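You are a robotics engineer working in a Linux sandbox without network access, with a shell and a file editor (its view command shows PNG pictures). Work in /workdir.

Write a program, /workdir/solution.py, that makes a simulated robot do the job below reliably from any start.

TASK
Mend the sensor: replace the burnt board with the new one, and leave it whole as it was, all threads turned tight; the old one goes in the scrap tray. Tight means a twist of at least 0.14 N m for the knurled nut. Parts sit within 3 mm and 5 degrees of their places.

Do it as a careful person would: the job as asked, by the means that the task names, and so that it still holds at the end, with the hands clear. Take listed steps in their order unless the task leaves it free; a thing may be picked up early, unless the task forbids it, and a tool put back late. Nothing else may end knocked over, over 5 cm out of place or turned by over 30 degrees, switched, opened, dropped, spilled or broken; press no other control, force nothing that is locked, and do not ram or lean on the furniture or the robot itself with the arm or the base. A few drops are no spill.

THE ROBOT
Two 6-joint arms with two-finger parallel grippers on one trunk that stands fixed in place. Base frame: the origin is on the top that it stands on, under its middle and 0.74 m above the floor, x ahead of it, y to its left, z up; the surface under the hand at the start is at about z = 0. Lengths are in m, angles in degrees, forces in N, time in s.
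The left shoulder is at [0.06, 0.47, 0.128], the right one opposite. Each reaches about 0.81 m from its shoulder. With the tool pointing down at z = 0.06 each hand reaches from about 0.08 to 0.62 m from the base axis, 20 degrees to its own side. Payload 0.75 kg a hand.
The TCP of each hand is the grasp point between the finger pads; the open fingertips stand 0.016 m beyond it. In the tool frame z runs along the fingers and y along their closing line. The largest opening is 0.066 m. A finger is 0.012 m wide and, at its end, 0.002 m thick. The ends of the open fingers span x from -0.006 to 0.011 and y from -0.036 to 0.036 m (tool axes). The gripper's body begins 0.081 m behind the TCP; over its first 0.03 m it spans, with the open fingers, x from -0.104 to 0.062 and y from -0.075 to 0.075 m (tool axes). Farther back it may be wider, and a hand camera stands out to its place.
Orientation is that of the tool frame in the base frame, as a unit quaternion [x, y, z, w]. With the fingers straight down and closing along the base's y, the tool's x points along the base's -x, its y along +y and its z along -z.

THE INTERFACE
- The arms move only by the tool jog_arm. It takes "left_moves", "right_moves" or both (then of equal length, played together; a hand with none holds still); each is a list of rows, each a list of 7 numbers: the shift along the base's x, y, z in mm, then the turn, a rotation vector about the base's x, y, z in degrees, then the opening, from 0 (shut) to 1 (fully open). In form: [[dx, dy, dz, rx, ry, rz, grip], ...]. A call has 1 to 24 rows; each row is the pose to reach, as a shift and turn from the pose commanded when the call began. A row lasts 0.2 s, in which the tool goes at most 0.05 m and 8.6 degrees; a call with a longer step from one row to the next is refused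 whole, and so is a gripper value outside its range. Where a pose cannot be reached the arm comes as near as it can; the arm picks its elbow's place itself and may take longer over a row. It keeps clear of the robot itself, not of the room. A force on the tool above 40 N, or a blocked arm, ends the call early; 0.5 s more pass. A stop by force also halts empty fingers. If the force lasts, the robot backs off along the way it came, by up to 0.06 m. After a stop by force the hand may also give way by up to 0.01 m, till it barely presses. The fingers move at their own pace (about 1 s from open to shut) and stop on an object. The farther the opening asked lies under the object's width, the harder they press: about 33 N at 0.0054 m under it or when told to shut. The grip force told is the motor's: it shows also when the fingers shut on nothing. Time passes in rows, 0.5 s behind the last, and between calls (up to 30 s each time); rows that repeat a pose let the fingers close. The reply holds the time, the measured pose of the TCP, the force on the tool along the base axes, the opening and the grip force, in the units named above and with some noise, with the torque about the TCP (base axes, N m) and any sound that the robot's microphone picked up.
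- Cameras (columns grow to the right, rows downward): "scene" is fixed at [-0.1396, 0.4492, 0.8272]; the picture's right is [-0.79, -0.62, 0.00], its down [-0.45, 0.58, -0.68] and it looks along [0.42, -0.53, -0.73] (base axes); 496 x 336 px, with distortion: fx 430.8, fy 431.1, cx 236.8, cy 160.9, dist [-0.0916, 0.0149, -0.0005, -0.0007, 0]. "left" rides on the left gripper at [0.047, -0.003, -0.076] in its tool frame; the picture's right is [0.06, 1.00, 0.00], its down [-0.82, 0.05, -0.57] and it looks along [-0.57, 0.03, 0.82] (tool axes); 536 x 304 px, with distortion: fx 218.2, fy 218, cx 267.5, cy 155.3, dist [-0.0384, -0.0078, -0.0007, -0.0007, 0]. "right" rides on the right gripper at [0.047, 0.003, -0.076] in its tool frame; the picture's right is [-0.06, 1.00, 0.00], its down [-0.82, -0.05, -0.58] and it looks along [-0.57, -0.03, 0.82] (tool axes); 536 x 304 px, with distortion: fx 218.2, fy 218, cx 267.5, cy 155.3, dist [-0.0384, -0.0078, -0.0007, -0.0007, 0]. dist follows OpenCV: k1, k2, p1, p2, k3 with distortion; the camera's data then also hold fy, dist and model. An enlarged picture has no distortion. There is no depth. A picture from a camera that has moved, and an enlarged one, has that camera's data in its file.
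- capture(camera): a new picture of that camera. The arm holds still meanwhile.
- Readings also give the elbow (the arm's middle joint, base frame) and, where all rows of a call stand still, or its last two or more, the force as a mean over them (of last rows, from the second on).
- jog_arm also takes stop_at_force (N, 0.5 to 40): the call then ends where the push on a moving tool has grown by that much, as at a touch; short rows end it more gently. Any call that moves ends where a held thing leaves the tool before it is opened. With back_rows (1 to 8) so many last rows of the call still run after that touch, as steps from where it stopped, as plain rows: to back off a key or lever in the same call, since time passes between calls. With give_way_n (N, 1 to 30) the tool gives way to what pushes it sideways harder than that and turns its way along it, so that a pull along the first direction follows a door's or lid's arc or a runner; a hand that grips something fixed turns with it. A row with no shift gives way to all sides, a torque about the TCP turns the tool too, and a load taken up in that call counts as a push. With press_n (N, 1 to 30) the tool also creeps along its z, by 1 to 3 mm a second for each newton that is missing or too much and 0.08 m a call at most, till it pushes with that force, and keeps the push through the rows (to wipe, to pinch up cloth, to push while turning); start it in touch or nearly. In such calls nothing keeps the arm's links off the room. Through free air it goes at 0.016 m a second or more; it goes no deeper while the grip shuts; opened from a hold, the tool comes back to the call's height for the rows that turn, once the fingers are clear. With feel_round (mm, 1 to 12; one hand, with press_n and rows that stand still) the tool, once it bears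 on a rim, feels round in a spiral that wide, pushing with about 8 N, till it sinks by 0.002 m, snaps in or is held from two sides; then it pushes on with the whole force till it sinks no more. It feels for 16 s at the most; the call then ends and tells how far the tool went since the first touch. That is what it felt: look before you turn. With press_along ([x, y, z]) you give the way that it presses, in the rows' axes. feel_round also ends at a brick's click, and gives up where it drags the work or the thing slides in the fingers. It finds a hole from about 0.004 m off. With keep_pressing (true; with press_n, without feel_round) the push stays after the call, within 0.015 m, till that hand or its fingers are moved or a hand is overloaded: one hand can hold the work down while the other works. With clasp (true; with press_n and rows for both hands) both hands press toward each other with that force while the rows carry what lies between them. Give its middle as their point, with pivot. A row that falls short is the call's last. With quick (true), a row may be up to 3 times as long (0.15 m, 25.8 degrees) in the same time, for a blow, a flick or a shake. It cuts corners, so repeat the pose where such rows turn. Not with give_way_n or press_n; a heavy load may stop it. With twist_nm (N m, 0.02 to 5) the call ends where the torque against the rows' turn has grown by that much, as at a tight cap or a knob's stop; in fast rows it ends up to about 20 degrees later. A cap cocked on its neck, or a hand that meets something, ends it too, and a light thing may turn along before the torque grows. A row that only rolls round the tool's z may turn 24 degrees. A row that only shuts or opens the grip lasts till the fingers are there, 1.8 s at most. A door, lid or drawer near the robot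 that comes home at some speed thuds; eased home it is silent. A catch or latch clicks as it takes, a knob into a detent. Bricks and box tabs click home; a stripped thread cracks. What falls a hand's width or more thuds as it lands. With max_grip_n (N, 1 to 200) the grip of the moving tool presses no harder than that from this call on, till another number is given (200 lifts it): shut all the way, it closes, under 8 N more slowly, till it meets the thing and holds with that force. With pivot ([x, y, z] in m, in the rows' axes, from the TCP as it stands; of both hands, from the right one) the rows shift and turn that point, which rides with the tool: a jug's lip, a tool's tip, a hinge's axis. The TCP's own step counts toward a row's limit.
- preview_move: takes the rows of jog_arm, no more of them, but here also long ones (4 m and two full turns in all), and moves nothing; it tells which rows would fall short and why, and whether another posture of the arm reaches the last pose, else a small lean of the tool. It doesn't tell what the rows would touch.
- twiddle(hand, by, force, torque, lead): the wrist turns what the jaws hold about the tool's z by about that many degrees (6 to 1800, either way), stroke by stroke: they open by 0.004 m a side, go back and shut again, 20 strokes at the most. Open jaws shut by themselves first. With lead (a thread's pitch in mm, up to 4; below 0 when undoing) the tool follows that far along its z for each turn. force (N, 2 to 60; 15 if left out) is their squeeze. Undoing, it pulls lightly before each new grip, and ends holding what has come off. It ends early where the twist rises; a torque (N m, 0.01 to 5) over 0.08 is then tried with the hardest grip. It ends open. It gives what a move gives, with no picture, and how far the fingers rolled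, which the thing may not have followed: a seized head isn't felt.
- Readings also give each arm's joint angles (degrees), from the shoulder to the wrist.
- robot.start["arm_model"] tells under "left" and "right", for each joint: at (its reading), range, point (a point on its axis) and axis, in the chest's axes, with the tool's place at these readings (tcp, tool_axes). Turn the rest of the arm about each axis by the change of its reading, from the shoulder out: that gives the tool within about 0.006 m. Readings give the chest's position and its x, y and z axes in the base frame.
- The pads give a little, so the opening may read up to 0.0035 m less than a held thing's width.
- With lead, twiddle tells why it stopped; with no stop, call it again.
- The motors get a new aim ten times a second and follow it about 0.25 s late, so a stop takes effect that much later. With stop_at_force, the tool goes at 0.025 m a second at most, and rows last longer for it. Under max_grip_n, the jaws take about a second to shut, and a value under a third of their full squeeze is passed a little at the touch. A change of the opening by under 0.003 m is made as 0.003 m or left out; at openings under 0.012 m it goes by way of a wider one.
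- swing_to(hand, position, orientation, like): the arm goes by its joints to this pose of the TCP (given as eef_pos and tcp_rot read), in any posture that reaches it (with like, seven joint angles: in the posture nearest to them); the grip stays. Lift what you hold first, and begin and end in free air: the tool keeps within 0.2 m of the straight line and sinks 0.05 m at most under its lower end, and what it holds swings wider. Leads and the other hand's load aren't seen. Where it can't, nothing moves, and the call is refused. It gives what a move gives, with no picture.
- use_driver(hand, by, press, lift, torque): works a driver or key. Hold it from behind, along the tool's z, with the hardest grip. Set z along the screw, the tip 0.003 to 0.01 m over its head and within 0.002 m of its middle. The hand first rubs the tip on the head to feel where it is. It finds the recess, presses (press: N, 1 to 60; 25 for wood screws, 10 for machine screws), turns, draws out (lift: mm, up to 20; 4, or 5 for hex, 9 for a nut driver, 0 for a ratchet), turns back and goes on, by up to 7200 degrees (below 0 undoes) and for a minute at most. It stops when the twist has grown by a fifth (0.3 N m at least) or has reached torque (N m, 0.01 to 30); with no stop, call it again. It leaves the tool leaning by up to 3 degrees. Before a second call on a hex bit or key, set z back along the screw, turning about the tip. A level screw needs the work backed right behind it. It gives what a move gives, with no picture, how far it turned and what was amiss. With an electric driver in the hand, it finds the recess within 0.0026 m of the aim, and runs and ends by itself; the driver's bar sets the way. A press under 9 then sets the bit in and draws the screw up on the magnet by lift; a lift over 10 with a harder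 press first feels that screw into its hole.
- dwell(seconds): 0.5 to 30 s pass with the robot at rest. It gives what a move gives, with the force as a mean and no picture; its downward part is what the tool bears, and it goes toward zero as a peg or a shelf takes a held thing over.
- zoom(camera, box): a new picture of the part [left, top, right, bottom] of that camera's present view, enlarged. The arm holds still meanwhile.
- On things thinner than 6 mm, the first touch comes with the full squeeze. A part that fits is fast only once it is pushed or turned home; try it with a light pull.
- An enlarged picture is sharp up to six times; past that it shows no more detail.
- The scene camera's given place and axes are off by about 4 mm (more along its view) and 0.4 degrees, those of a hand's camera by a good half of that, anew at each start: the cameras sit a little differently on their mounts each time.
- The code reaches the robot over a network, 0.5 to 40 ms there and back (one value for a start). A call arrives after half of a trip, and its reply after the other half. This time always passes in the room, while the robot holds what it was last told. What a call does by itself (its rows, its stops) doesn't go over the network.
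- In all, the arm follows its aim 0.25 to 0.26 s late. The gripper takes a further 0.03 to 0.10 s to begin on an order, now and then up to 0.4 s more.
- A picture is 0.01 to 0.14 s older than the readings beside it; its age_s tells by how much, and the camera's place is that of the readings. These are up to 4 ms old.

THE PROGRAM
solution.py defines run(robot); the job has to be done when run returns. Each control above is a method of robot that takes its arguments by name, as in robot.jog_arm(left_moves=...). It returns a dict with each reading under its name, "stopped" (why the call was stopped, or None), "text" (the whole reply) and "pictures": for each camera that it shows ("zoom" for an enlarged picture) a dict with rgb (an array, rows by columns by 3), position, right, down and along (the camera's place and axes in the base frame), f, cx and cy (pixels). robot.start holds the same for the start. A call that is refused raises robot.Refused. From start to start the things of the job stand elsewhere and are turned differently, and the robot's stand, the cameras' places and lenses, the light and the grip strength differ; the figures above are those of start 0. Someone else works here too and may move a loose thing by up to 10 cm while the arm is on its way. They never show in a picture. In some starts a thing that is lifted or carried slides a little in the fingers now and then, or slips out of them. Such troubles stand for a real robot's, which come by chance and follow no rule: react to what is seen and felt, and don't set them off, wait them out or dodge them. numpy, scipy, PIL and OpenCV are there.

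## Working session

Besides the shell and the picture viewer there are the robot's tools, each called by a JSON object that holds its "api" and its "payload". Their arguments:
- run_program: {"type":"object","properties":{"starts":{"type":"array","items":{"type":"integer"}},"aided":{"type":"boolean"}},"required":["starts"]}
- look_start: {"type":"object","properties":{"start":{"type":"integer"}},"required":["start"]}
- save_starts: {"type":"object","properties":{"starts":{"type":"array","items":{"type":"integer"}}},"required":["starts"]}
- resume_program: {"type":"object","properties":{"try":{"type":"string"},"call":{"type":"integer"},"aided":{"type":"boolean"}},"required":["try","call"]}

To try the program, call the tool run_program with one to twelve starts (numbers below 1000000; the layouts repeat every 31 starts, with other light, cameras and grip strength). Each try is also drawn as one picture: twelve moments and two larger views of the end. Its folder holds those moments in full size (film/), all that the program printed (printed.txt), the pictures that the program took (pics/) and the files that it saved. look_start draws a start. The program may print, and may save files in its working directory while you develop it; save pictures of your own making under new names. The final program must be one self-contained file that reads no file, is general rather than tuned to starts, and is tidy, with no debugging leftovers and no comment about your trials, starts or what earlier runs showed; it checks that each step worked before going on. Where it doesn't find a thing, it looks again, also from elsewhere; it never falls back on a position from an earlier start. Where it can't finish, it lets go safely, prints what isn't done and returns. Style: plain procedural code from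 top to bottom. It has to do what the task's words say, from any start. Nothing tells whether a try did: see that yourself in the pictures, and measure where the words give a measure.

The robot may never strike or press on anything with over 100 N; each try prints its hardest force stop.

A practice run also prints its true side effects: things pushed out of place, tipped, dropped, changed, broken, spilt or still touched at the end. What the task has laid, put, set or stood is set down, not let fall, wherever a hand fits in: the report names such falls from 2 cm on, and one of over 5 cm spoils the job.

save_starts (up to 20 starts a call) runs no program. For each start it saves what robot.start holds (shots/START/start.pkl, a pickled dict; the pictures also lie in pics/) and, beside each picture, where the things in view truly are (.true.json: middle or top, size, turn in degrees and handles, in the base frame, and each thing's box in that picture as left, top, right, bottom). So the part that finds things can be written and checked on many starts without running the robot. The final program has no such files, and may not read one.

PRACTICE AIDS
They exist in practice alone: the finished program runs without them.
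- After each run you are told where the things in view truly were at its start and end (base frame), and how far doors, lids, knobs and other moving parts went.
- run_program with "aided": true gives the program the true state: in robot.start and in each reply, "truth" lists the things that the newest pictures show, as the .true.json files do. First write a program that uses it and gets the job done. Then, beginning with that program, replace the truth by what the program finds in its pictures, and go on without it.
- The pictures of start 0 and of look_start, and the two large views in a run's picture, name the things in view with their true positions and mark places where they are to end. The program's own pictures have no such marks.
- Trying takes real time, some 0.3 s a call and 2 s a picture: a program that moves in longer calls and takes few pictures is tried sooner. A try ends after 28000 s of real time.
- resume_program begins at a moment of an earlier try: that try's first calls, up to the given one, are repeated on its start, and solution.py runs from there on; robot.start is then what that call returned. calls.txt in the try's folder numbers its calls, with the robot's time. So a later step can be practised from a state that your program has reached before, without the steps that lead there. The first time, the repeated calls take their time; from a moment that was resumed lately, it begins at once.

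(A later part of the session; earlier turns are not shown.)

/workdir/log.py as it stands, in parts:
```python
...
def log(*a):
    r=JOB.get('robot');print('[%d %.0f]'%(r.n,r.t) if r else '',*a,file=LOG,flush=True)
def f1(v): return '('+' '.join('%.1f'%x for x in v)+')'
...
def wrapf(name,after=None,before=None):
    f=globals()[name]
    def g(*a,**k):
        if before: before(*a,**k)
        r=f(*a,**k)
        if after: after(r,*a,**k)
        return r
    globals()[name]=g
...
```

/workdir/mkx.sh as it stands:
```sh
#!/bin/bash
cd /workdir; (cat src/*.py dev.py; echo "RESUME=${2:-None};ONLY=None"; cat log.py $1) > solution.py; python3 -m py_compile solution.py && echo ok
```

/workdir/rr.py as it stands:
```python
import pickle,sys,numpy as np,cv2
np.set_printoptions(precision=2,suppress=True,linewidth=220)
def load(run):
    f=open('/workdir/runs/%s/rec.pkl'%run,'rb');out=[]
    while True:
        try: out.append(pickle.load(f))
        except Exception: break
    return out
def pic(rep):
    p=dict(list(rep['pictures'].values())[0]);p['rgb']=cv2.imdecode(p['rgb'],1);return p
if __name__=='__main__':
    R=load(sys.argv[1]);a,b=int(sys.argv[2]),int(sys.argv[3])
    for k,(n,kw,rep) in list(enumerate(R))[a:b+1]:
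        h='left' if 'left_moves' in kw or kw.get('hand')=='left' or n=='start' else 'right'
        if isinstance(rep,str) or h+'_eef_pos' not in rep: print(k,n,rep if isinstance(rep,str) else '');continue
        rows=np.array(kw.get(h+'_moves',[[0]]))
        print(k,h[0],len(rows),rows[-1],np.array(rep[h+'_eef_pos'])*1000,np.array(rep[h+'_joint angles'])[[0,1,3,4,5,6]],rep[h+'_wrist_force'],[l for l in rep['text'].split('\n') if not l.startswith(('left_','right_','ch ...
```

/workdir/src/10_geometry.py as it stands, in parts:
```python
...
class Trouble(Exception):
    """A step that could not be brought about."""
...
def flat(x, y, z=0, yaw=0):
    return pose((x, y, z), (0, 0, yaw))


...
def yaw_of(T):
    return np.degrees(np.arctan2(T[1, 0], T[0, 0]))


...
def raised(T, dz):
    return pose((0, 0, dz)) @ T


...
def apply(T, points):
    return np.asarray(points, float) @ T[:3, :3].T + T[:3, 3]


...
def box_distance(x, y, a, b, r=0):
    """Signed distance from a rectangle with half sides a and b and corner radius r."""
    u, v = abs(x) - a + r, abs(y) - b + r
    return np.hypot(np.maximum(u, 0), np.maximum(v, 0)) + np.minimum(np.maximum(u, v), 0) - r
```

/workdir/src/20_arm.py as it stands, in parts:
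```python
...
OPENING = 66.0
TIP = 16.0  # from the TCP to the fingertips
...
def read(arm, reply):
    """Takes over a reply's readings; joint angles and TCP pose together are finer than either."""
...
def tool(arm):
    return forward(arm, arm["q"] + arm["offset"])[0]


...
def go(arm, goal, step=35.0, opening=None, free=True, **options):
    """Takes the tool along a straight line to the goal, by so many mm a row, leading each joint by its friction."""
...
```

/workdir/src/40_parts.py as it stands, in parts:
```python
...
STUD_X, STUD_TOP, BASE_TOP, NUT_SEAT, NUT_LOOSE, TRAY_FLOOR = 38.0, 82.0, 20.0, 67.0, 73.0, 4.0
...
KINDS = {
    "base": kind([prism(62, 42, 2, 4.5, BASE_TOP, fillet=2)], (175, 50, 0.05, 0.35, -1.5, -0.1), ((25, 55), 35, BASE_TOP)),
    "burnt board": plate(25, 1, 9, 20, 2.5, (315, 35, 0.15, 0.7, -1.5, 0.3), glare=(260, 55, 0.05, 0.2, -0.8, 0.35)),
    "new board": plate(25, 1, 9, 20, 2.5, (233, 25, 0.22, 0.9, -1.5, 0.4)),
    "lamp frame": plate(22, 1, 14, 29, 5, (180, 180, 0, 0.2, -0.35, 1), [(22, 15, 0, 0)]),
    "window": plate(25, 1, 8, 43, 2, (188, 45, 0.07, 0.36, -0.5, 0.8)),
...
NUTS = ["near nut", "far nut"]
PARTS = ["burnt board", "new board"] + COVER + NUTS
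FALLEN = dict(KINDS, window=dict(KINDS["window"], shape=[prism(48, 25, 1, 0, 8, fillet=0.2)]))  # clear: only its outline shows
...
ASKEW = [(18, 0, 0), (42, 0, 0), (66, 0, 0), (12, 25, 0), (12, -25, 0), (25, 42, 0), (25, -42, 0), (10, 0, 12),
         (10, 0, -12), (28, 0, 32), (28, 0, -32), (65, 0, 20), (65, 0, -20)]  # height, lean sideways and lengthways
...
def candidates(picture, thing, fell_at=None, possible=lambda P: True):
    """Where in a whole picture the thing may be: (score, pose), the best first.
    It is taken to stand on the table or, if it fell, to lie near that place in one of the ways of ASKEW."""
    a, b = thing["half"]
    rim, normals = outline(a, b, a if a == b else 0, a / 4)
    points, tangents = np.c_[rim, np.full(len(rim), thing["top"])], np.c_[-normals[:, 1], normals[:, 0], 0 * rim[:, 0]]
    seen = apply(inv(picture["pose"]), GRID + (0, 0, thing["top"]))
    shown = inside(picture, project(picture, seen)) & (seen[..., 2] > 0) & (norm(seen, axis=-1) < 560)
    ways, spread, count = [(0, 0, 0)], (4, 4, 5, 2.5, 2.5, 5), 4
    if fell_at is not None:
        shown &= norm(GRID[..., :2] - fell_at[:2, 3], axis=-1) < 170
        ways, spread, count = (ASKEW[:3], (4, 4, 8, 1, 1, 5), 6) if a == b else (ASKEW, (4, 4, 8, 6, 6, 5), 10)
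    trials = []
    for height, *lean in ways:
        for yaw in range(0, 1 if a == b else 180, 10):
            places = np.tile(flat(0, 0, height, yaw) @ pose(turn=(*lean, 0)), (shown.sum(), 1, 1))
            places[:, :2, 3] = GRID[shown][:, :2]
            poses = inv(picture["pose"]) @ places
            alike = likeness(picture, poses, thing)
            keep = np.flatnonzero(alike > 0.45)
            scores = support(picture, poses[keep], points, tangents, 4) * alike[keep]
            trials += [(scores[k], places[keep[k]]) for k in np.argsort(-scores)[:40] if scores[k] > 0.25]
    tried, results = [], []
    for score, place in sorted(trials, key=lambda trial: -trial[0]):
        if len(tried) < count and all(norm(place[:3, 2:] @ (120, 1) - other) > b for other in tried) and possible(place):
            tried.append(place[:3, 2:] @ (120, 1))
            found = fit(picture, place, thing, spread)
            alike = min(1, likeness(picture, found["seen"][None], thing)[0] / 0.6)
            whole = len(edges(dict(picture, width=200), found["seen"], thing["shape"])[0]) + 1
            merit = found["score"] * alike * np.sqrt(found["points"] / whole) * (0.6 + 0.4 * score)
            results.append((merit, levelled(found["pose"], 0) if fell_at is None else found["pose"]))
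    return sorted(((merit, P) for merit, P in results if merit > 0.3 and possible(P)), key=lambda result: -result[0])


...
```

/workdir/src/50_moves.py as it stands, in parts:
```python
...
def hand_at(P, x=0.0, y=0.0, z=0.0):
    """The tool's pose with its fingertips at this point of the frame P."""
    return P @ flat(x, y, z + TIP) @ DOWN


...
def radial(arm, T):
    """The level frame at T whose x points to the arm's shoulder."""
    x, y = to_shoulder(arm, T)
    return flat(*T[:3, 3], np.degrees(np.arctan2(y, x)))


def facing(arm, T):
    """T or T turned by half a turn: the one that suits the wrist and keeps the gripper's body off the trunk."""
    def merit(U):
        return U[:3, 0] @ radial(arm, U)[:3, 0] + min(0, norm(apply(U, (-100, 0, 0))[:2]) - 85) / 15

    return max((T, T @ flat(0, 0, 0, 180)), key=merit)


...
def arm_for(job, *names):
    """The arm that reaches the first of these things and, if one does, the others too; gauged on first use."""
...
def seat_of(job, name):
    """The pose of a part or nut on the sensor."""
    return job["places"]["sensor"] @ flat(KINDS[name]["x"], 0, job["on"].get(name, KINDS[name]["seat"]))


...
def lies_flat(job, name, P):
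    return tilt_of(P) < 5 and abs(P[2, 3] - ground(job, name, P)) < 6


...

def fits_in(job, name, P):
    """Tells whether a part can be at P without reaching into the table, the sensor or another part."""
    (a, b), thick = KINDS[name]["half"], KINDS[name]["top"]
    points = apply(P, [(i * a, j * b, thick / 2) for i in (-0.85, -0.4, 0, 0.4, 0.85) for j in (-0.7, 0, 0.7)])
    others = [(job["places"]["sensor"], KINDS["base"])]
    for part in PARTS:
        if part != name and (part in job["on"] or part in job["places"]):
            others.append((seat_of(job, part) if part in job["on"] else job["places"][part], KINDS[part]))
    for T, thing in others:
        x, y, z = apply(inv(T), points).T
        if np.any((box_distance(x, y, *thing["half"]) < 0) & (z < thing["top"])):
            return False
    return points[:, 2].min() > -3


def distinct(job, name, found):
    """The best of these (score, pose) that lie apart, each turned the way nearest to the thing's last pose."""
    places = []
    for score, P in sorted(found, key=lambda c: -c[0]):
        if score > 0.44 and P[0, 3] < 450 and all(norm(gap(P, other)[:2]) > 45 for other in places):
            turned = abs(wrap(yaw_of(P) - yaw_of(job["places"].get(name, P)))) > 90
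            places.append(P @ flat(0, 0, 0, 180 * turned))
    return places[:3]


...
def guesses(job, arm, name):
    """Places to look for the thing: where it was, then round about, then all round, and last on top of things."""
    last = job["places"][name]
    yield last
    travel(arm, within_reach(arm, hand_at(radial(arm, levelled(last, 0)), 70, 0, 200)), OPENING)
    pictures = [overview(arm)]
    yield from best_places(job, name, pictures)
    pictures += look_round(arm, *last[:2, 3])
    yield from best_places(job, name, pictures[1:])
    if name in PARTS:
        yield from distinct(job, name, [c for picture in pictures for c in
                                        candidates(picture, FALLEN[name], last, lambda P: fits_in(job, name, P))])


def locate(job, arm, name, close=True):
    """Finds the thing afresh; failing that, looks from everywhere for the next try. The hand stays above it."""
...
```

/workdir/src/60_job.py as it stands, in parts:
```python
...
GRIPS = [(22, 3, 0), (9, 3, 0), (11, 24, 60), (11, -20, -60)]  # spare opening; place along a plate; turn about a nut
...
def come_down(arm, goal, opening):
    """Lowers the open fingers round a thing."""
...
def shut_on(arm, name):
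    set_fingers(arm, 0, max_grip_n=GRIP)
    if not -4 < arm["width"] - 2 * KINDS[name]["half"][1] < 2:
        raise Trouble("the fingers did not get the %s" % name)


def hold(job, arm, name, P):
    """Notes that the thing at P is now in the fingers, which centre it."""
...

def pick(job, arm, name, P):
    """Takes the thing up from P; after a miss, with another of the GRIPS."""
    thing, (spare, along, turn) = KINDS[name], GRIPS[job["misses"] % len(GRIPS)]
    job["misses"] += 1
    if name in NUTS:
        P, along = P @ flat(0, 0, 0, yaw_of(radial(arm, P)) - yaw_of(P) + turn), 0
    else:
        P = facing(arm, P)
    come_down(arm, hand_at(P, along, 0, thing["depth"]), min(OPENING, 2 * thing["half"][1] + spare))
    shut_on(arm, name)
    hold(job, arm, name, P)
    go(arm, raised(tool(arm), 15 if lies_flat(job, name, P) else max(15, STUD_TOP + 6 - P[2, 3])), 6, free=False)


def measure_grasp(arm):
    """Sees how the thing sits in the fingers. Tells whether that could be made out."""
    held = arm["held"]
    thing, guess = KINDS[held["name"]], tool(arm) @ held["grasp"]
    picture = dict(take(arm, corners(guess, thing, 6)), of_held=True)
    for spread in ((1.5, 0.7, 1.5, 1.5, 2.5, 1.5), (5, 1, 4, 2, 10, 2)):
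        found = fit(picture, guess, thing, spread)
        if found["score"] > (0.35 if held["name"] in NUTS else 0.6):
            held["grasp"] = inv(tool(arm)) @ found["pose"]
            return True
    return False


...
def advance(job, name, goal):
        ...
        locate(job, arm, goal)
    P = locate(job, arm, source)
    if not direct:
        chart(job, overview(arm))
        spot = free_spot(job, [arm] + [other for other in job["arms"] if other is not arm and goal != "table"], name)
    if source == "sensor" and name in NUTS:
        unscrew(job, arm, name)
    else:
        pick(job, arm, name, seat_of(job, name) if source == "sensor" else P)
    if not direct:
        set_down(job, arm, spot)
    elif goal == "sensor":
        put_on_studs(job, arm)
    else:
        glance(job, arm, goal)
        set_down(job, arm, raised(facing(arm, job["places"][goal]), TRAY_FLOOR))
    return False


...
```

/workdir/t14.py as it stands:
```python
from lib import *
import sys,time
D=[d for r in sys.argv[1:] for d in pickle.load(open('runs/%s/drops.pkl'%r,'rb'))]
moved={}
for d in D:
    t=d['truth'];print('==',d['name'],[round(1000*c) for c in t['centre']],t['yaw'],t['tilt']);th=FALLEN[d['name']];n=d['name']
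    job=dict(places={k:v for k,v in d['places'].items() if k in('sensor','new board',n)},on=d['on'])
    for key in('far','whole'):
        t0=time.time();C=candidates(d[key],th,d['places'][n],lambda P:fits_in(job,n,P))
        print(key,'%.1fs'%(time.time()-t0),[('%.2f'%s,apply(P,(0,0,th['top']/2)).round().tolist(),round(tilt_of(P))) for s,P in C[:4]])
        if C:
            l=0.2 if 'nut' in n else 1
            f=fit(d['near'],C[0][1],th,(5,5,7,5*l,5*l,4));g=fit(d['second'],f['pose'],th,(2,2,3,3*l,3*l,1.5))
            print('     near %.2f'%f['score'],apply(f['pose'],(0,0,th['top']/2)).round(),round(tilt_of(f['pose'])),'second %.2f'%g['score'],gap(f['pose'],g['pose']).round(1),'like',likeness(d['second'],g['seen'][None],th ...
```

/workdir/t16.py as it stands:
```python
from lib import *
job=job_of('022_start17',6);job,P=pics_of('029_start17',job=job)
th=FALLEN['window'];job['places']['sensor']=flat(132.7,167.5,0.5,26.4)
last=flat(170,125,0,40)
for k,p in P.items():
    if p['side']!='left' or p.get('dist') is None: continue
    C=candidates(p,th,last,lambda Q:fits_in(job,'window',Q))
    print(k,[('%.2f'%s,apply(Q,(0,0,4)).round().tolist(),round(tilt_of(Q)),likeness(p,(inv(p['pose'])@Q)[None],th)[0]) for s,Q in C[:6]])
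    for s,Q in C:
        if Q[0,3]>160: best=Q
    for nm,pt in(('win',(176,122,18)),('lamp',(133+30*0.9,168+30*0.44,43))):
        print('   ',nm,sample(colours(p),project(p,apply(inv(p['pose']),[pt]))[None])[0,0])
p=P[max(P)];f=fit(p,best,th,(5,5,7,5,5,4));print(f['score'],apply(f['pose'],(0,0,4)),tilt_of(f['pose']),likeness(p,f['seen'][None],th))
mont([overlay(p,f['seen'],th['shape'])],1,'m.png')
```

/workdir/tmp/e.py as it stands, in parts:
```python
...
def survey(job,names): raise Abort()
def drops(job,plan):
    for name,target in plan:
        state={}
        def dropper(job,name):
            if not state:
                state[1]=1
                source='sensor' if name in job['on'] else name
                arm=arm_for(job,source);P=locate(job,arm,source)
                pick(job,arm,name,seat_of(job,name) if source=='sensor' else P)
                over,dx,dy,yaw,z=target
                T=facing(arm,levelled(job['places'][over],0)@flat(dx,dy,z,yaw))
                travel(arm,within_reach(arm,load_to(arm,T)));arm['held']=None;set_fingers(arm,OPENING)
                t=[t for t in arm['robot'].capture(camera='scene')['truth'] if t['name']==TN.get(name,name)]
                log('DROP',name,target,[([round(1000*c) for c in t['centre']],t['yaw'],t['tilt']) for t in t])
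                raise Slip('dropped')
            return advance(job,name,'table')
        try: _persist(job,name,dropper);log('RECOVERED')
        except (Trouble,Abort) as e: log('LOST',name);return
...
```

```bash
cd /workdir && python3 - <<'E'
p='src/40_parts.py';s=open(p).read()
for old,new in [('''    ways, spread, count = [(0, 0, 0)], (4, 4, 5, 2.5, 2.5, 5), 4
''','''    ways, spread, count, least = [(0, 0, 0)], (4, 4, 5, 2.5, 2.5, 5), 4, 0.45
'''),
('''        ways, spread, count = (ASKEW[:3], (4, 4, 8, 1, 1, 5), 6) if a == b else (ASKEW, (4, 4, 8, 6, 6, 5), 10)
''','''        ways, spread, count, least = ASKEW, (4, 4, 8, 6, 6, 5), 10, 0.8
        if a == b:
            ways, spread, count, least = ASKEW[:3], (4, 4, 8, 1, 1, 5), 6, 0.7
'''),
('''alike > 0.45)''','''alike > least)'''),
('''thing)[0] / 0.6)''','''thing)[0] / (least + 0.15))''')]:
    assert old in s,old
    s=s.replace(old,new)
open(p,'w').write(s)
p='src/50_moves.py';s=open(p).read()
for old,new in [('def distinct(job, name, found):','def distinct(job, name, found, least=0.44):'),
('if score > 0.44 and P[0, 3]','if score > least and P[0, 3]'),
('''        yield from distinct(job, name, [c for picture in pictures for c in
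                                        candidates(picture, FALLEN[name], last, lambda P: fits_in(job, name, P))])
''','''        found = [candidates(picture, FALLEN[name], last, lambda P: fits_in(job, name, P)) for picture in pictures]
        yield from distinct(job, name, sum(found, []), 0.33)
''')]:
    assert old in s,old
    s=s.replace(old,new)
open(p,'w').write(s)
E
python3 t16.py | grep -v -E "win|lamp"; python3 t14.py 027_start17 028_start17 | grep -v "near 0"; ./mkx.sh tmp/e.py "'022_start17/job6_279.pkl'"
```

```text
15 []
25 [('0.44', [174.0, 121.0, 21.0], 27, np.float64(1.0)), ('0.43', [175.0, 121.0, 20.0], 27, np.float64(1.0)), ('0.42', [175.0, 120.0, 18.0], 26, np.float64(1.0)), ('0.38', [168.0, 127.0, 28.0], 19, np.float64(1.0)), ('0.35', [169.0, 129.0, 35.0], 18, np.float64(1.0)), ('0.33', [174.0, 121.0, 8.0], 22, np.float64(1.0))]
30 [('0.37', [175.0, 121.0, 13.0], 6, np.float64(1.0)), ('0.36', [176.0, 120.0, 16.0], 26, np.float64(1.0)), ('0.35', [174.0, 121.0, 12.0], 5, np.float64(1.0)), ('0.33', [178.0, 119.0, 26.0], 36, np.float64(1.0)), ('0.32', [174.0, 117.0, 26.0], 21, np.float64(1.0)), ('0.31', [176.0, 121.0, 20.0], 15, np.float64(1.0))]
32 [('0.47', [174.0, 120.0, 13.0], 24, np.float64(1.0)), ('0.47', [174.0, 120.0, 15.0], 27, np.float64(1.0)), ('0.47', [174.0, 120.0, 12.0], 24, np.float64(1.0)), ('0.44', [174.0, 119.0, 9.0], 23, np.float64(1.0)), ('0.42', [176.0, 121.0, 27.0], 32, np.float64(1.0)), ('0.42', [174.0, 121.0, 14.0], 29, np.float64(1.0))]
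34 []
36 [('0.38', [176.0, 119.0, 15.0], 27, np.float64(0.9125)), ('0.36', [175.0, 118.0, 15.0], 8, np.float64(0.9125)), ('0.36', [176.0, 118.0, 17.0], 12, np.float64(0.9125)), ('0.36', [176.0, 118.0, 17.0], 31, np.float64(0.9125)), ('0.36', [176.0, 118.0, 16.0], 9, np.float64(0.9125)), ('0.34', [180.0, 116.0, 31.0], 27, np.float64(0.9125))]
0.4617812931537628 [171.86 131.44  30.38] 15.58203038085417 [0.5]
== gel carrier [68, 233, 10] -172.0 0
far 3.1s [('0.75', [66.0, 231.0, 8.0], 3), ('0.72', [66.0, 231.0, 8.0], 3), ('0.71', [66.0, 230.0, 6.0], 1), ('0.69', [68.0, 232.0, 11.0], 17)]
whole 2.7s [('0.68', [67.0, 231.0, 6.0], 1), ('0.67', [67.0, 231.0, 6.0], 7), ('0.66', [67.0, 231.0, 6.0], 5), ('0.63', [66.0, 231.0, 5.0], 1)]
== bezel [205, 153, 16] -124.0 30
far 1.5s [('0.61', [205.0, 149.0, 14.0], 30), ('0.54', [204.0, 151.0, 17.0], 30), ('0.43', [201.0, 158.0, 31.0], 32)]
whole 1.7s [('0.70', [204.0, 151.0, 14.0], 29), ('0.67', [204.0, 151.0, 15.0], 30), ('0.63', [204.0, 150.0, 13.0], 28), ('0.35', [204.0, 156.0, 31.0], 21)]
== near nut [137, -4, 7] 93.0 180
far 0.4s [('0.85', [135.0, 2.0, 19.0], 0), ('0.52', [136.0, 18.0, 48.0], 0), ('0.30', [137.0, 29.0, 72.0], 0)]
whole 0.5s [('0.79', [135.0, -2.0, 16.0], 0), ('0.57', [134.0, 5.0, 31.0], 0)]
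== window [217, 71, 4] -130.0 180
far 2.2s [('0.68', [127.0, 174.0, 57.0], 18)]
whole 1.8s []
== bezel [163, 118, 16] -159.0 25
far 1.9s [('0.75', [162.0, 115.0, 16.0], 25), ('0.69', [162.0, 116.0, 17.0], 25), ('0.66', [162.0, 116.0, 16.0], 24), ('0.63', [161.0, 116.0, 17.0], 25)]
whole 2.0s [('0.71', [161.0, 116.0, 14.0], 24), ('0.65', [161.0, 116.0, 14.0], 24), ('0.63', [162.0, 116.0, 15.0], 25), ('0.35', [169.0, 125.0, 40.0], 16)]
== gel carrier [79, 138, 52] 177.0 67
far 0.7s []
whole 0.8s []
== window [114, 231, 14] -154.0 25
far 2.6s [('0.47', [122.0, 184.0, 70.0], 15), ('0.46', [112.0, 229.0, 17.0], 23), ('0.45', [112.0, 230.0, 18.0], 5), ('0.45', [113.0, 231.0, 20.0], 7)]
whole 2.7s [('0.48', [114.0, 229.0, 16.0], 25), ('0.46', [114.0, 229.0, 17.0], 27), ('0.45', [112.0, 230.0, 12.0], 30), ('0.40', [113.0, 227.0, 8.0], 9)]
ok
```

{"api": "resume_program", "payload": {"try": "022_start17", "call": 279, "aided": true}}

```text
start 17: the program ran to its end; ended at 750 s after 301 calls; force stops 5, the hardest at 54 N; side effects: none; picture: runs/030_start17/film.png
truly, at the start (base frame, m): sensor base middle [0.133, 0.17, 0.041], turned -154.0 degrees; board middle [0.333, 0.27, 0.008], turned -102.0 degrees; lamp frame middle [0.133, 0.17, 0.036], turned -154.0 degrees; acrylic window middle [0.133, 0.17, 0.047], turned -154.0 degrees; gel carrier middle [0.133, 0.17, 0.06], turned -154.0 degrees; sensor bezel middle [0.133, 0.17, 0.063], turned -154.0 degrees; knurled nut middle [0.168, 0.186, 0.073], turned -154.0 degrees; knurled nut middle [0.099, 0.153, 0.073], turned -154.0 degrees; burnt board middle [0.133, 0.17, 0.028], turned -154.0 degrees; scrap top [0.325, -0.137, 0.004], turned -95.0 degrees; backdrop cloth middle [0.324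, 0.508, 0.02], its own corners [[0.223, 0.583, 0.005], [0.269, 0.487, 0.001], [0.374, 0.417, 0.001], [0.364, 0.628, 0.001]], 28% lying open; touch sensor leaflet middle [0.548, 0.166, 0.133], turned -89.0 degrees; scrap tray middle [0.325, -0.137, 0.013], turned -95.0 degrees
truly, at the end (base frame, m): sensor base middle [0.133, 0.17, 0.041], turned -154.0 degrees; board middle [0.333, 0.27, 0.008], turned -102.0 degrees; lamp frame middle [0.133, 0.17, 0.036], turned -154.0 degrees; acrylic window middle [0.23, 0.292, 0.004], turned -32.0 degrees; gel carrier middle [0.151, 0.103, 0.01], turned -150.0 degrees; sensor bezel middle [0.291, 0.132, 0.004], turned -56.0 degrees; knurled nut middle [0.211, 0.102, 0.007], turned 167.0 degrees; knurled nut middle [0.239, 0.212, 0.007], turned -157.0 degrees; burnt board middle [0.134, 0.169, 0.028], turned -154.0 degrees; scrap top [0.325, -0.137, 0.004], turned -95.0 degrees; touch sensor leaflet middle [0.548, 0.166, 0.133], turned -89.0 degrees; scrap tray middle [0.325, -0.137, 0.013], turned -95.0 degrees; backdrop cloth middle [0.324, 0.508, 0.02], its own corners [[0.223, 0.583, 0.005], [0.269, 0.487, 0.001], [0.374, 0.417, 0.001], [0.364, 0.628, 0.001]], 28% lying open
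Trying again: dropped
Trying again: dropped
Trying again: the fingers met something on their way down
Trying again: dropped
Trying again: the fingers met something on their way down
Trying again: dropped
Trying again: the fingers met something on their way down
Trying again: dropped
```

```bash
cd /workdir; grep -vE "rec |cand|grasp" runs/030_start17/log.txt | cut -c1-190
```

```text
[4 380]  located left window (178.8 39.8 -0.2 135.5) [(180, 42, 0, -45.0, 0)]  2
[6 382]   settle True (-0.5 -1.2 2.0 0.0 -0.0 0.1)
[7 383]   go z2 (0.2 0.3 -0.7 -0.2 -0.1 0.0) F(0.0 -2.4 3.4) Tz0.01 w65.9 
[7 383]   settle True (0.2 0.3 -0.7 -0.2 -0.1 0.0)
[9 385]   shut window (177.0 41.9 17.0) F(-0.5 0.3 -0.7) Tz0.01 w48.9 
[10 387]   go z16 (0.2 -0.7 -4.3 0.4 0.2 0.0) F(-0.3 -0.9 -6.3) Tz-0.02 w48.9 
[14 393] DROP window ('sensor', 12, -57, 18, 100) [([171, 122, 15], -154.0, 28)]
[14 393] PRINT Trying again: dropped
[19 396]  located left sensor (132.5 167.6 0.3 26.4) [(133, 170, 0, -154.0, 0)] {} 2
[42 436]  askew window None [(171, 122, 0, -154.0, 28)]
[46 438]  askew window (169.5 121.4 12.4 27.7 -0.3) [(171, 122, 0, -154.0, 28)]
[46 438]  located left window (169.5 121.4 12.4 26.4) [(171, 122, 0, -154.0, 28)]  2
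[47 438]  spot window (370.0 130.0 117.4)
[48 440]   settle True (0.4 0.4 0.9 0.0 -0.3 -0.2)
[49 441]   go z12 (1.3 -2.6 2.3 -0.0 0.1 0.0) F(2.0 -5.5 13.3) Tz-0.14 w65.0 
[54 445]   settle False (1.2 -2.1 2.5 0.0 0.4 -0.0)
[56 447]   shut window (176.0 117.4 27.5) F(2.8 -7.8 9.7) Tz-0.09 w48.9 
[57 451]   go z87 (-3.7 7.7 -14.9 3.2 1.1 0.4) F(0.0 -1.5 -5.8) Tz-0.02 w48.9 
[58 452]   go z105 (-4.2 8.0 -14.0 3.0 1.2 0.1) F(0.5 -0.4 -5.2) Tz-0.05 w48.9 
[63 460]   go z-0 (0.9 -1.1 2.5 -0.2 -0.0 0.1) F(-0.1 1.0 6.7) Tz0.04 w48.9 
[68 464]  located left window (371.0 128.9 1.9 117.5) [(371, 130, 0, -63.0, 0)]  2
[68 464] RECOVERED
[72 467]  located left gel carrier (289.1 130.1 0.6 123.7) [(289, 132, 0, -56.0, 0)]  2
[73 468]   settle True (-0.4 0.3 3.2 0.1 0.1 -0.1)
[74 470]   go z3 (0.5 -1.2 0.1 0.1 -0.1 -0.1) F(1.2 -1.0 3.2) Tz0.04 w65.9 
[76 471]   settle True (-0.3 -0.3 -0.2 0.4 0.2 -0.1)
[78 474]   shut gel carrier (287.8 131.6 19.2) F(-0.3 0.8 0.1) Tz0.02 w42.8 
[79 475]   go z18 (-0.1 -0.7 -2.0 0.1 0.1 -0.0) F(-0.1 -0.1 -6.2) Tz-0.04 w42.8 
[83 481] DROP gel carrier ('sensor', -8, -26, 7, 100) [([151, 103, 10], -150.0, 0)]
[83 481] PRINT Trying again: dropped
[90 486]  located left sensor (132.4 167.9 0.2 26.4) [(133, 170, 0, -154.0, 0)] {} 2
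[98 496]  located left gel carrier (150.2 101.2 0.3 30.3) [(151, 103, 0, -150.0, 0)]  2
[99 496]  spot gel carrier (280.0 130.0 107.9)
[100 497]   settle True (0.7 -0.0 3.2 0.1 0.1 0.0)
[101 498]   go z3 (0.4 1.0 18.2 -0.2 0.0 0.0) F(-0.9 4.4 -0.8) Tz0.05 w65.8 stopped in row 5 (left hand): the force on the tool passed its limit at 53 N (the readings
[101 498] PRINT Trying again: the fingers met something on their way down
[108 505]  located left sensor (132.4 167.9 -0.2 26.5) [(133, 170, 0, -154.0, 0)] {} 2
[111 507]  located left gel carrier (150.1 100.7 0.9 30.3) [(151, 103, 0, -150.0, 0)]  2
[111 507] RECOVERED
[115 513]  located left bezel (211.3 290.0 1.0 145.5) [(211, 292, 0, -35.0, 0)]  2
[116 514]   settle True (-0.3 -0.4 4.0 0.2 0.2 -0.1)
[117 516]   go z3 (1.0 0.6 -0.3 0.0 0.0 0.4) F(0.0 -0.6 2.8) Tz0.02 w58.9 
[119 518]   settle True (-0.7 -0.2 -0.2 -0.4 0.5 0.8)
[121 520]   shut bezel (208.8 290.5 19.3) F(3.2 -2.2 1.8) Tz-0.08 w49.1 
[122 521]   go z18 (0.1 -0.2 0.5 -0.3 -0.3 0.2) F(0.9 0.8 -6.9) Tz0.05 w49.1 
[126 528] DROP bezel ('sensor', 0, 22, -3, 100) [([101, 242, 4], -148.0, 180)]
[126 528] PRINT Trying again: dropped
[133 533]  located left sensor (132.4 168.1 0.5 26.2) [(133, 170, 0, -154.0, 0)] {} 2
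[141 542]  located left bezel (100.4 239.2 0.7 32.4) [(101, 242, 0, -148.0, 180)]  2
[142 542]  spot bezel (230.0 290.0 148.4)
[143 544]   settle True (-1.1 0.6 3.8 -0.1 0.2 0.2)
[144 546]   go z3 (-1.5 -0.7 11.9 -0.3 -0.1 1.0) F(-1.6 1.5 4.4) Tz0.01 w65.1 stopped in row 5 (left hand): the force on the tool passed its limit at 54 N (the readings
[144 546] PRINT Trying again: the fingers met something on their way down
[151 553]  located left sensor (132.5 167.7 0.4 26.3) [(133, 170, 0, -154.0, 0)] {} 2
[154 555]  located left bezel (100.1 239.4 0.5 32.5) [(101, 242, 0, -148.0, 180)]  2
[154 555] RECOVERED
[155 559]   go z110 (1.0 3.2 -5.4 0.7 0.6 -0.1) F(-5.9 5.5 -1.6) Tz0.01 w65.9 
[158 560]  located left window (371.2 128.1 0.8 117.5) [(371, 130, 0, -63.0, 0)]  2
[159 561]   settle True (0.5 -0.4 2.2 0.1 0.1 0.1)
[160 562]   go z3 (0.1 0.0 0.7 0.1 -0.1 -0.4) F(1.6 -0.3 2.8) Tz0.01 w58.9 
[160 562]   settle True (0.1 0.0 0.7 0.1 -0.1 -0.4)
[162 564]   shut window (369.9 130.2 19.4) F(4.2 -4.6 1.7) Tz-0.04 w48.9 
[163 566]   go z18 (-0.9 0.4 -3.3 0.4 0.4 -0.0) F(1.2 -0.5 -5.9) Tz0.01 w48.9 
[167 572] DROP window ('sensor', 9, 11, -6, 100) [([118, 227, 19], -154.0, 163)]
[167 572] PRINT Trying again: dropped
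[172 575]  located left sensor (132.4 167.8 0.6 26.2) [(133, 170, 0, -154.0, 0)] {} 2
[198 616]  askew window (117.2 223.5 16.6 -17.3 -0.6) [(118, 227, 8, -154.0, 163)]
[198 616]  located left window (117.2 223.5 16.6 26.4) [(118, 227, 8, -154.0, 163)]  2
[199 616]  spot window (230.0 290.0 148.4)
[202 619]   settle True (-0.6 1.0 1.9 -0.6 -0.2 -0.7)
[203 620]   go z18 (-0.5 1.0 -0.1 -0.3 0.0 -0.1) F(-1.5 0.2 3.3) Tz0.11 w65.9 
[205 622]   settle True (-0.0 0.1 0.8 -0.5 0.1 0.1)
[207 624]   shut window (116.9 230.1 34.6) F(-0.5 1.2 -0.7) Tz0.01 w48.9 
[208 628]   go z90 (1.2 -0.7 -0.8 -0.0 -0.3 0.2) F(0.6 -2.4 -5.9) Tz-0.01 w48.9 
[214 637]   go z1 (0.5 0.0 2.7 -0.1 -0.4 -0.1) F(-1.0 2.6 21.3) Tz0.00 w48.9 
[219 642]  located left window (230.3 290.5 2.6 148.3) [(118, 227, 8, -154.0, 163)]  2
[219 642] RECOVERED
[220 647]   go z110 (-0.4 1.0 -6.2 1.3 -0.0 0.1) F(-1.6 6.7 -2.2) Tz0.02 w65.9 
[223 648]  located left gel carrier (150.0 101.1 0.4 30.5) [(151, 103, 0, -150.0, 0)]  2
[225 650]   settle True (-0.1 0.5 1.9 0.0 0.3 0.0)
[226 652]   go z3 (-0.9 0.3 18.1 -0.1 0.1 -0.0) F(-0.4 4.1 -0.5) Tz0.02 w65.8 stopped in row 5 (left hand): the force on the tool passed its limit at 54 N (the readings
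[226 652] PRINT Trying again: the fingers met something on their way down
[233 658]  located left sensor (132.5 168.0 -0.2 26.4) [(133, 170, 0, -154.0, 0)] {} 2
[236 660]  located left gel carrier (150.3 101.0 0.9 30.3) [(151, 103, 0, -150.0, 0)]  2
[236 660] RECOVERED
[240 664]  located left bezel (101.0 239.7 0.5 33.0) [(102, 242, 0, -147.0, 180)]  2
[242 666]   settle True (-0.1 1.0 2.6 0.4 -0.1 0.1)
[243 667]   go z2 (-0.2 -0.2 3.4 -0.6 0.1 -0.1) F(-2.6 8.8 26.9) Tz0.02 w57.1 
[248 671]   settle False (-0.3 -0.3 2.6 -1.2 -0.4 0.2)
[250 674]   shut bezel (103.3 240.2 20.2) F(0.3 0.8 9.5) Tz0.00 w49.1 
[251 675]   go z19 (0.4 -1.7 -3.1 0.2 0.0 -0.1) F(-0.6 -0.6 -6.1) Tz0.01 w49.1 
[255 682] DROP bezel ('window', -68, -47, 7, 100) [([307, 299, 15], -33.0, 172)]
[255 682] PRINT Trying again: dropped
[262 691]  located left sensor (132.4 167.9 -0.2 26.4) [(133, 170, 0, -154.0, 0)] {} 2
[284 730]  askew bezel (309.0 296.3 11.6 3.6 7.8) [(307, 299, 4, -33.0, 172)]
[284 730]  located left bezel (309.0 296.3 11.6 146.6) [(307, 299, 4, -33.0, 172)]  2
[285 730]  spot bezel (290.0 130.0 124.1)
[286 732]   settle True (-1.0 -0.3 3.5 0.0 0.2 -0.5)
[287 733]   go z13 (0.4 -0.2 0.6 -0.2 0.1 0.1) F(1.1 0.1 3.6) Tz-0.07 w65.9 
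[287 733]   settle True (0.4 -0.2 0.6 -0.2 0.1 0.1)
[289 736]   shut bezel (305.2 299.9 29.6) F(-2.2 2.0 0.9) Tz0.04 w49.1 
[290 739]   go z90 (-0.3 -0.9 0.6 -0.1 -0.2 0.6) F(0.8 -0.4 -6.0) Tz0.04 w49.1 
[296 746]   go z0 (0.7 -0.3 2.0 -0.3 -0.1 0.2) F(0.0 0.1 8.3) Tz0.04 w49.1 
[301 750]  located left bezel (290.9 129.2 0.6 124.2) [(291, 132, 0, -56.0, 180)]  2
[301 750] RECOVERED
```

```bash
cd /workdir && cat t6.py; for r in 016 017 018 020 021 022; do python3 t6.py $r 2>&1 | cut -c1-250; done
```

```text
import rr,glob,os,re,sys,numpy as np
TN={'new board':'board','window':'acrylic window','bezel':'sensor bezel','near nut':'knurled nut','far nut':'knurled nut'}
for f in sorted(glob.glob('runs/%s_*/log.txt'%sys.argv[1])):
    run=f.split('/')[1];L=open(f).read().split('\n');R=None
    for l in L:
        m=re.match(r'\[(\d+) .*the (.*) slipped from',l)
        if not m: continue
        R=R or rr.load(run);n=int(m.group(1));name=TN.get(m.group(2),m.group(2))
        side='left' if 'left_moves' in R[n][1] else 'right'
        print(run,n,m.group(2),(R[n][2]['stopped'] or '')[:20],'rows',len(R[n][1][side+'_moves']))
        print('     ',[(k,round(R[k][2]['time_s'],1),(np.array(R[k][2][side+'_eef_pos'])*1000).round().astype(int).tolist(),round(R[k][2][side+'_grip_width']*1000)) for k in range(n-5,n+1) if R[k][0]=='jog_arm'])
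        for k in range(n+1,min(n+60,len(R))):
            T=[t for t in (R[k][2].get('truth') or []) if t['name'] in(name,'sensor base')] if R[k][0] in('zoom','capture') else []
            if any(t['name']==name for t in T): print('      lands',[(t['name'],[round(1000*c) for c in t['centre']],t['yaw'],t['tilt']) for t in T]);break
021_start1 258 bezel stopped in row 7 (le rows 7
      [(253, 323.2, [233, 73, 81], 66), (254, 323.9, [232, 75, 80], 66), (255, 324.6, [232, 74, 79], 66), (256, 325.4, [231, 74, 79], 66), (257, 326.8, [231, 74, 79], 49), (258, 329.6, [231, 73, 108], 0)]
      lands [('sensor base', [231, 63, 41], -71.0, 0), ('sensor bezel', [230, 63, 63], -71.0, 0)]
021_start13 588 new board stopped in row 4 (ri rows 4
      [(583, 765.2, [209, 40, 12], 66), (584, 766.0, [208, 39, 14], 66), (585, 766.7, [208, 39, 12], 66), (586, 768.1, [208, 39, 12], 49), (587, 769.4, [206, 37, 16], 49), (588, 771.4, [206, 37, 106], 0)]
      lands [('sensor base', [288, -71, 41], -45.0, 0), ('board', [207, 34, 8], -78.0, 0)]
021_start13 802 bezel stopped in row 4 (ri rows 4
      [(797, 987.9, [148, -54, 12], 66), (798, 988.6, [148, -53, 13], 66), (799, 989.4, [148, -52, 13], 66), (800, 991.0, [148, -53, 13], 49), (801, 992.4, [148, -54, 26], 49), (802, 994.5, [149, -54, 116], 0)]
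      lands [('sensor base', [288, -71, 41], -45.0, 0), ('sensor bezel', [145, -52, 4], -94.0, 0)]
021_start23 534 gel carrier stopped in row 6 (le rows 7
      [(529, 587.9, [350, 56, 69], 66), (530, 588.6, [351, 56, 68], 66), (531, 590.4, [351, 56, 68], 43), (532, 592.8, [351, 55, 100], 43), (533, 593.5, [351, 54, 115], 43), (534, 595.5, [213, 6, 115], 0)]
      lands [('sensor base', [349, 50, 41], -108.0, 0), ('gel carrier', [265, 19, 10], -113.0, 0)]
021_start26 532 gel carrier stopped in row 1 (ri rows 7
      [(527, 638.0, [268, -404, 18], 66), (528, 638.7, [268, -404, 18], 66), (529, 640.6, [268, -404, 18], 43), (530, 641.9, [271, -403, 35], 43), (531, 643.0, [270, -400, 120], 40), (532, 644.1, [268, -397, 122], 0)]
      lands [('sensor base', [120, -157, 41], -144.0, 0), ('gel carrier', [269, -394, 10], -161.0, 0)]
021_start7 377 gel carrier stopped in row 1 (le rows 8
      [(372, 454.3, [330, 32, 70], 66), (373, 455.1, [330, 32, 70], 66), (374, 456.9, [330, 32, 70], 43), (375, 459.1, [330, 31, 103], 43), (376, 459.8, [330, 30, 116], 44), (377, 460.8, [330, 32, 121], 0)]
      lands [('sensor base', [329, 28, 41], -90.0, 0), ('gel carrier', [329, 28, 61], -90.0, 0)]
022_start0 279 gel carrier stopped in row 9 (le rows 9
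      [(274, 349.4, [188, 76, 68], 66), (275, 350.1, [187, 76, 66], 66), (276, 350.8, [187, 74, 68], 66), (277, 351.5, [188, 73, 68], 66), (278, 353.3, [186, 73, 69], 43), (279, 356.1, [186, 69, 104], 0)]
      lands [('sensor base', [186, 66, 41], -121.0, 0), ('gel carrier', [186, 65, 61], -121.0, 0)]
022_start29 482 gel carrier stopped in row 1 (le rows 3
      [(477, 576.7, [100, 148, 42], 66), (478, 578.2, [102, 148, 20], 66), (479, 579.0, [102, 149, 20], 66), (480, 580.8, [103, 148, 21], 43), (481, 582.2, [103, 147, 36], 44), (482, 583.3, [102, 146, 47], 0)]
      lands [('sensor base', [222, 38, 41], -93.0, 0), ('gel carrier', [108, 149, 10], -83.0, 0)]
022_start9 316 burnt board stopped in row 1 (le rows 11
      [(311, 425.3, [148, 145, 38], 66), (312, 426.1, [147, 145, 38], 66), (313, 427.4, [147, 144, 38], 49), (314, 430.8, [147, 144, 104], 49), (315, 431.6, [147, 143, 118], 50), (316, 432.6, [147, 140, 121], 0)]
      lands [('sensor base', [142, 142, 41], -139.0, 0), ('burnt board', [211, 54, 22], -138.0, 0)]
```

```bash
cd /workdir && python3 - <<'E'
p='src/50_moves.py';s=open(p).read()
a=s.index('def fits_in(');b=s.index('def distinct(')
s=s[:a]+'''def clashes(job, name, points):
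    """Tells whether any of the points lies in the table, the sensor or a part other than the named one."""
    others = [(job["places"]["sensor"], KINDS["base"])]
    for part in PARTS:
        if part != name and (part in job["on"] or part in job["places"]):
            others.append((seat_of(job, part) if part in job["on"] else job["places"][part], KINDS[part]))
    for T, thing in others:
        x, y, z = apply(inv(T), points).T
        if np.any((box_distance(x, y, *thing["half"]) < 0) & (z < thing["top"])):
            return True
    return points[:, 2].min() < -3


def fits_in(job, name, P):
    (a, b), thick = KINDS[name]["half"], KINDS[name]["top"]
    points = [(i * a, j * b, thick / 2) for i in (-0.85, -0.4, 0, 0.4, 0.85) for j in (-0.7, 0, 0.7)]
    return not clashes(job, name, apply(P, points))


'''+s[b:]
open(p,'w').write(s)
p='src/60_job.py';s=open(p).read()
a=s.index('def pick(');b=s.index('def measure_grasp(')
s=s[:a]+'''def grips_on(job, arm, name, P, anywhere=False):
    """The tool's pose and opening for each of the GRIPS that leaves the fingers room."""
    thing, grips = KINDS[name], []
    for spare, along, turn in GRIPS:
        if name in NUTS:
            goal = hand_at(P @ flat(0, 0, 0, yaw_of(radial(arm, P)) - yaw_of(P) + turn), 3, 0, thing["depth"])
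        else:
            goal = hand_at(facing(arm, P), along, 0, thing["depth"])
        opening = min(OPENING, 2 * thing["half"][1] + spare)
        fingers = [(x, side * (opening / 2 + 2 + 0.45 * up), TIP - up) for x in (-5, 12) for side in (1, -1) for up in (0, 8, 15)]
        if anywhere or not clashes(job, name, apply(goal, fingers)):
            grips.append((goal, opening))
    return grips


def draw_clear(job, arm, name, P):
    """With both fingertips on a plate that lies too close to something, slides it to where it can be gripped."""
    for shift in ((0, 25), (0, -25), (35, 0), (-35, 0), (30, 25), (30, -25), (-30, 25), (-30, -25)):
        there = P @ flat(*shift)
        if fits_in(job, name, there) and grips_on(job, arm, name, there):
            goal = hand_at(facing(arm, P @ flat(0, 0, 0, 90)), 3, 0, KINDS[name]["top"])
            come_down(arm, raised(goal, 2), 55)
            go(arm, raised(goal, -3), 2, free=False)
            go(arm, raised(there @ inv(P) @ goal, -3), 3, free=False)
            go(arm, raised(tool(arm), 30), 10, free=False)
            job["places"][name] = there
            return
    raise Trouble("there is no room for the fingers beside the %s" % name)


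def pick(job, arm, name, P):
    """Takes the thing up from P; after a miss, with another grip. Tells whether it is held."""
    grips, level = grips_on(job, arm, name, P, name in job["on"]), lies_flat(job, name, P)
    job["misses"] += 1
    if not grips and level and name not in NUTS and job["misses"] % 3:
        draw_clear(job, arm, name, P)
        return False
    grips = grips or grips_on(job, arm, name, P, True)[1:]
    come_down(arm, *grips[(job["misses"] - 1) % len(grips)])
    shut_on(arm, name)
    hold(job, arm, name, P)
    go(arm, raised(tool(arm), 15 if level else max(15, STUD_TOP + 6 - P[2, 3])), 6, free=False)
    return True


'''+s[b:]
old='''    else:
        pick(job, arm, name, seat_of(job, name) if source == "sensor" else P)
'''
new='''    elif not pick(job, arm, name, seat_of(job, name) if source == "sensor" else P):
        return False
'''
assert old in s
s=s.replace(old,new)
open(p,'w').write(s)
s=open('log.py').read()
s+='''
wrapf('draw_clear',lambda r,job,arm,name,P:log(' drew',name,f1(P[:3,3]),f1(job['places'][name][:3,3])))
wrapf('come_down',None,lambda arm,goal,opening:log('  down',f1(goal[:3,3]),'open %.0f'%opening))
'''
open('log.py','w').write(s)
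s=open('exp5.py').read()
s=s.replace("""                source='sensor' if name in job['on'] else name
                arm=arm_for(job,source);P=locate(job,arm,source)
                pick(job,arm,name,seat_of(job,name) if source=='sensor' else P)
""","""                source='sensor' if name in job['on'] else name
                while True:
                    arm=arm_for(job,source);P=locate(job,arm,source)
                    if pick(job,arm,name,seat_of(job,name) if source=='sensor' else P): break
""")
open('exp5.py','w').write(s)
E
(echo "SEED=1;COUNT=5;NAMES=['window','gel carrier','bezel']"; sed 's/drops(job,plan)$/drops(job,plan[1:])/' exp5.py) > tmp/e.py; tail -3 tmp/e.py; ./mkx.sh tmp/e.py "'022_start17/job6_279.pkl'"
```

```text
        else: t=(rng.choice([n for n in job['places'] if n not in(name,'sensor','scrap tray')+tuple(NUTS) and n not in job['on'] and reaches(job['arm'],job['places'][n])]),rng.normal()*25,rng.normal()*25,rng.uniform(-90,90),100)
        plan.append((name,tuple(round(float(v)) if not isinstance(v,str) else str(v) for v in t)))
    drops(job,plan[1:])
ok
```

{"api": "resume_program", "payload": {"try": "022_start17", "call": 279, "aided": true}}

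```text
start 17: the program ran to its end; ended at 474 s after 84 calls; force stops 0; side effects: gs gel is still touched; picture: runs/031_start17/film.png
truly, at the start (base frame, m): sensor base middle [0.133, 0.17, 0.041], turned -154.0 degrees; board middle [0.333, 0.27, 0.008], turned -102.0 degrees; lamp frame middle [0.133, 0.17, 0.036], turned -154.0 degrees; acrylic window middle [0.133, 0.17, 0.047], turned -154.0 degrees; gel carrier middle [0.133, 0.17, 0.06], turned -154.0 degrees; sensor bezel middle [0.133, 0.17, 0.063], turned -154.0 degrees; knurled nut middle [0.168, 0.186, 0.073], turned -154.0 degrees; knurled nut middle [0.099, 0.153, 0.073], turned -154.0 degrees; burnt board middle [0.133, 0.17, 0.028], turned -154.0 degrees; scrap top [0.325, -0.137, 0.004], turned -95.0 degrees; backdrop cloth middle [0.324, 0.508, 0.02], its own corners [[0.223, 0.583, 0.005], [0.269, 0.487, 0.001], [0.374, 0.417, 0.001], [0.364, 0.628, 0.001]], 28% lying open; touch sensor leaflet middle [0.548, 0.166, 0.133], turned -89.0 degrees; scrap tray middle [0.325, -0.137, 0.013], turned -95.0 degrees
truly, at the end (base frame, m): sensor base middle [0.133, 0.17, 0.041], turned -154.0 degrees; board middle [0.333, 0.27, 0.008], turned -102.0 degrees; lamp frame middle [0.133, 0.17, 0.036], turned -154.0 degrees; acrylic window middle [0.183, 0.035, 0.004], turned -47.0 degrees; gel carrier middle [0.298, 0.135, 0.112], turned -76.0 degrees; sensor bezel middle [0.211, 0.292, 0.004], turned -35.0 degrees; knurled nut middle [0.21, 0.103, 0.007], turned 168.0 degrees; knurled nut middle [0.239, 0.212, 0.007], turned -157.0 degrees; burnt board middle [0.133, 0.17, 0.028], turned -154.0 degrees; scrap top [0.325, -0.137, 0.004], turned -95.0 degrees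; touch sensor leaflet middle [0.548, 0.166, 0.133], turned -89.0 degrees; scrap tray middle [0.325, -0.137, 0.013], turned -95.0 degrees; backdrop cloth middle [0.324, 0.508, 0.02], its own corners [[0.223, 0.583, 0.005], [0.269, 0.487, 0.001], [0.374, 0.417, 0.001], [0.364, 0.628, 0.001]], 28% lying open
Trying again: dropped
Trying again: a place is out of the left arm's reach
Trying again: a place is out of the left arm's reach
Trying again: a place is out of the left arm's reach
Trying again: a place is out of the left arm's reach
Trying again: a place is out of the left arm's reach
Trying again: a place is out of the left arm's reach
```

```bash
cd /workdir; grep -vE "rec |cand" runs/031_start17/log.txt | cut -c1-190
```

```text
[4 381]  located left gel carrier (289.0 130.0 0.8 123.7) [(289, 132, 0, -56.0, 0)]  2
[4 381]   down (287.3 132.5 19.3) open 66
[5 382]   settle True (-1.3 -0.3 3.4 0.1 -0.1 0.3)
[6 383]   go z3 (1.0 -0.5 -1.1 -0.1 -0.2 0.2) F(0.5 -0.8 2.9) Tz-0.01 w65.9 
[9 385]   settle True (0.3 0.1 -0.8 0.1 0.1 0.1)
[11 388]   shut gel carrier (288.5 132.0 18.7) F(-2.2 1.9 0.8) Tz0.03 w42.8 
[12 389]   go z18 (1.2 -0.2 -4.4 0.4 -0.0 -0.1) F(0.5 -0.2 -5.9) Tz0.03 w42.8 
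[16 396] DROP gel carrier ('sensor', -8, -26, 7, 100) [([150, 104, 19], -154.0, 27)]
[16 396] PRINT Trying again: dropped
[21 399]  located left sensor (132.8 167.6 1.0 26.4) [(133, 170, 0, -154.0, 0)] {} 2
[39 426]  located left gel carrier (145.9 104.9 1.0 26.4) [(150, 104, 0, -154.0, 27)]  2
[40 426]  spot gel carrier (290.0 130.0 124.1)
[40 426]   down (144.6 107.6 27.0) open 55
[44 432]   settle True (0.2 1.2 3.3 0.2 0.0 0.2)
[45 434]   go z11 (-0.3 1.4 -1.8 0.2 -0.0 -0.1) F(1.0 -1.1 3.2) Tz0.02 w54.9 
[49 437]   settle True (0.1 0.8 0.8 -0.1 -0.4 -0.2)
[51 439]   go z6 (0.6 1.3 2.7 -0.2 -0.2 -0.2) F(-1.9 5.3 12.9) Tz0.06 w54.9 
[52 442]   go z6 (4.3 1.0 2.4 -0.3 -0.4 0.3) F(1.6 8.1 8.8) Tz-0.04 w54.6 
[53 444]   go z38 (-1.1 2.2 -3.7 0.4 0.2 -0.5) F(0.4 -1.1 -5.3) Tz-0.05 w54.9 
[53 444]  drew gel carrier (145.9 104.9 1.0) (114.6 89.3 1.0)
[58 450]  located left gel carrier (120.1 85.3 0.0 28.7) [(122, 87, 0, -151.0, 0)]  2
[59 450]  spot gel carrier (290.0 130.0 124.1)
[59 450]   down (99.0 73.8 18.5) open 55
[61 452]   settle True (-0.4 0.3 2.7 0.0 -0.2 -0.4)
[62 453]   go z3 (2.3 -0.7 -1.5 -0.2 -0.2 0.0) F(-1.7 -1.3 5.2) Tz0.04 w54.9 
[64 455]   settle True (0.0 0.5 -0.4 0.4 0.1 -0.3)
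[66 457]   shut gel carrier (99.8 73.7 18.3) F(-0.2 -0.8 0.6) Tz0.04 w42.8 
[67 458]   go z17 (-0.1 -0.1 -2.4 0.1 0.0 -0.4) F(0.4 -1.8 -6.0) Tz-0.04 w42.8 
[69 462] PRINT Trying again: a place is out of the left arm's reach
[71 464]   go z111 (0.8 -1.4 1.0 -0.1 -0.0 -0.0) F(-1.2 0.4 -4.1) Tz-0.02 w42.8 
[71 464]  spot gel carrier (290.0 130.0 124.1)
[72 465] PRINT Trying again: a place is out of the left arm's reach
[74 466]   go z109 (0.6 -0.9 0.3 0.0 0.0 0.0) F(-1.1 -0.6 -4.9) Tz0.01 w42.8 
[74 466]  spot gel carrier (290.0 130.0 124.1)
[75 467] PRINT Trying again: a place is out of the left arm's reach
[77 469]   go z110 (0.5 0.5 -1.3 0.4 -0.0 -0.1) F(0.8 -0.8 -4.6) Tz0.01 w42.8 
[77 469]  spot gel carrier (290.0 130.0 124.1)
[78 470] PRINT Trying again: a place is out of the left arm's reach
[80 471]   go z109 (-0.3 0.7 -2.6 0.3 0.2 0.1) F(1.7 -1.2 -4.6) Tz-0.01 w42.8 
[80 471]  spot gel carrier (290.0 130.0 124.1)
[81 472] PRINT Trying again: a place is out of the left arm's reach
[83 474]   go z109 (-0.1 -0.1 -1.9 0.2 0.1 -0.0) F(-0.2 -1.0 -4.2) Tz-0.03 w42.8 
[83 474]  spot gel carrier (290.0 130.0 124.1)
[84 474] PRINT Trying again: a place is out of the left arm's reach
[84 474] LOST gel carrier
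```

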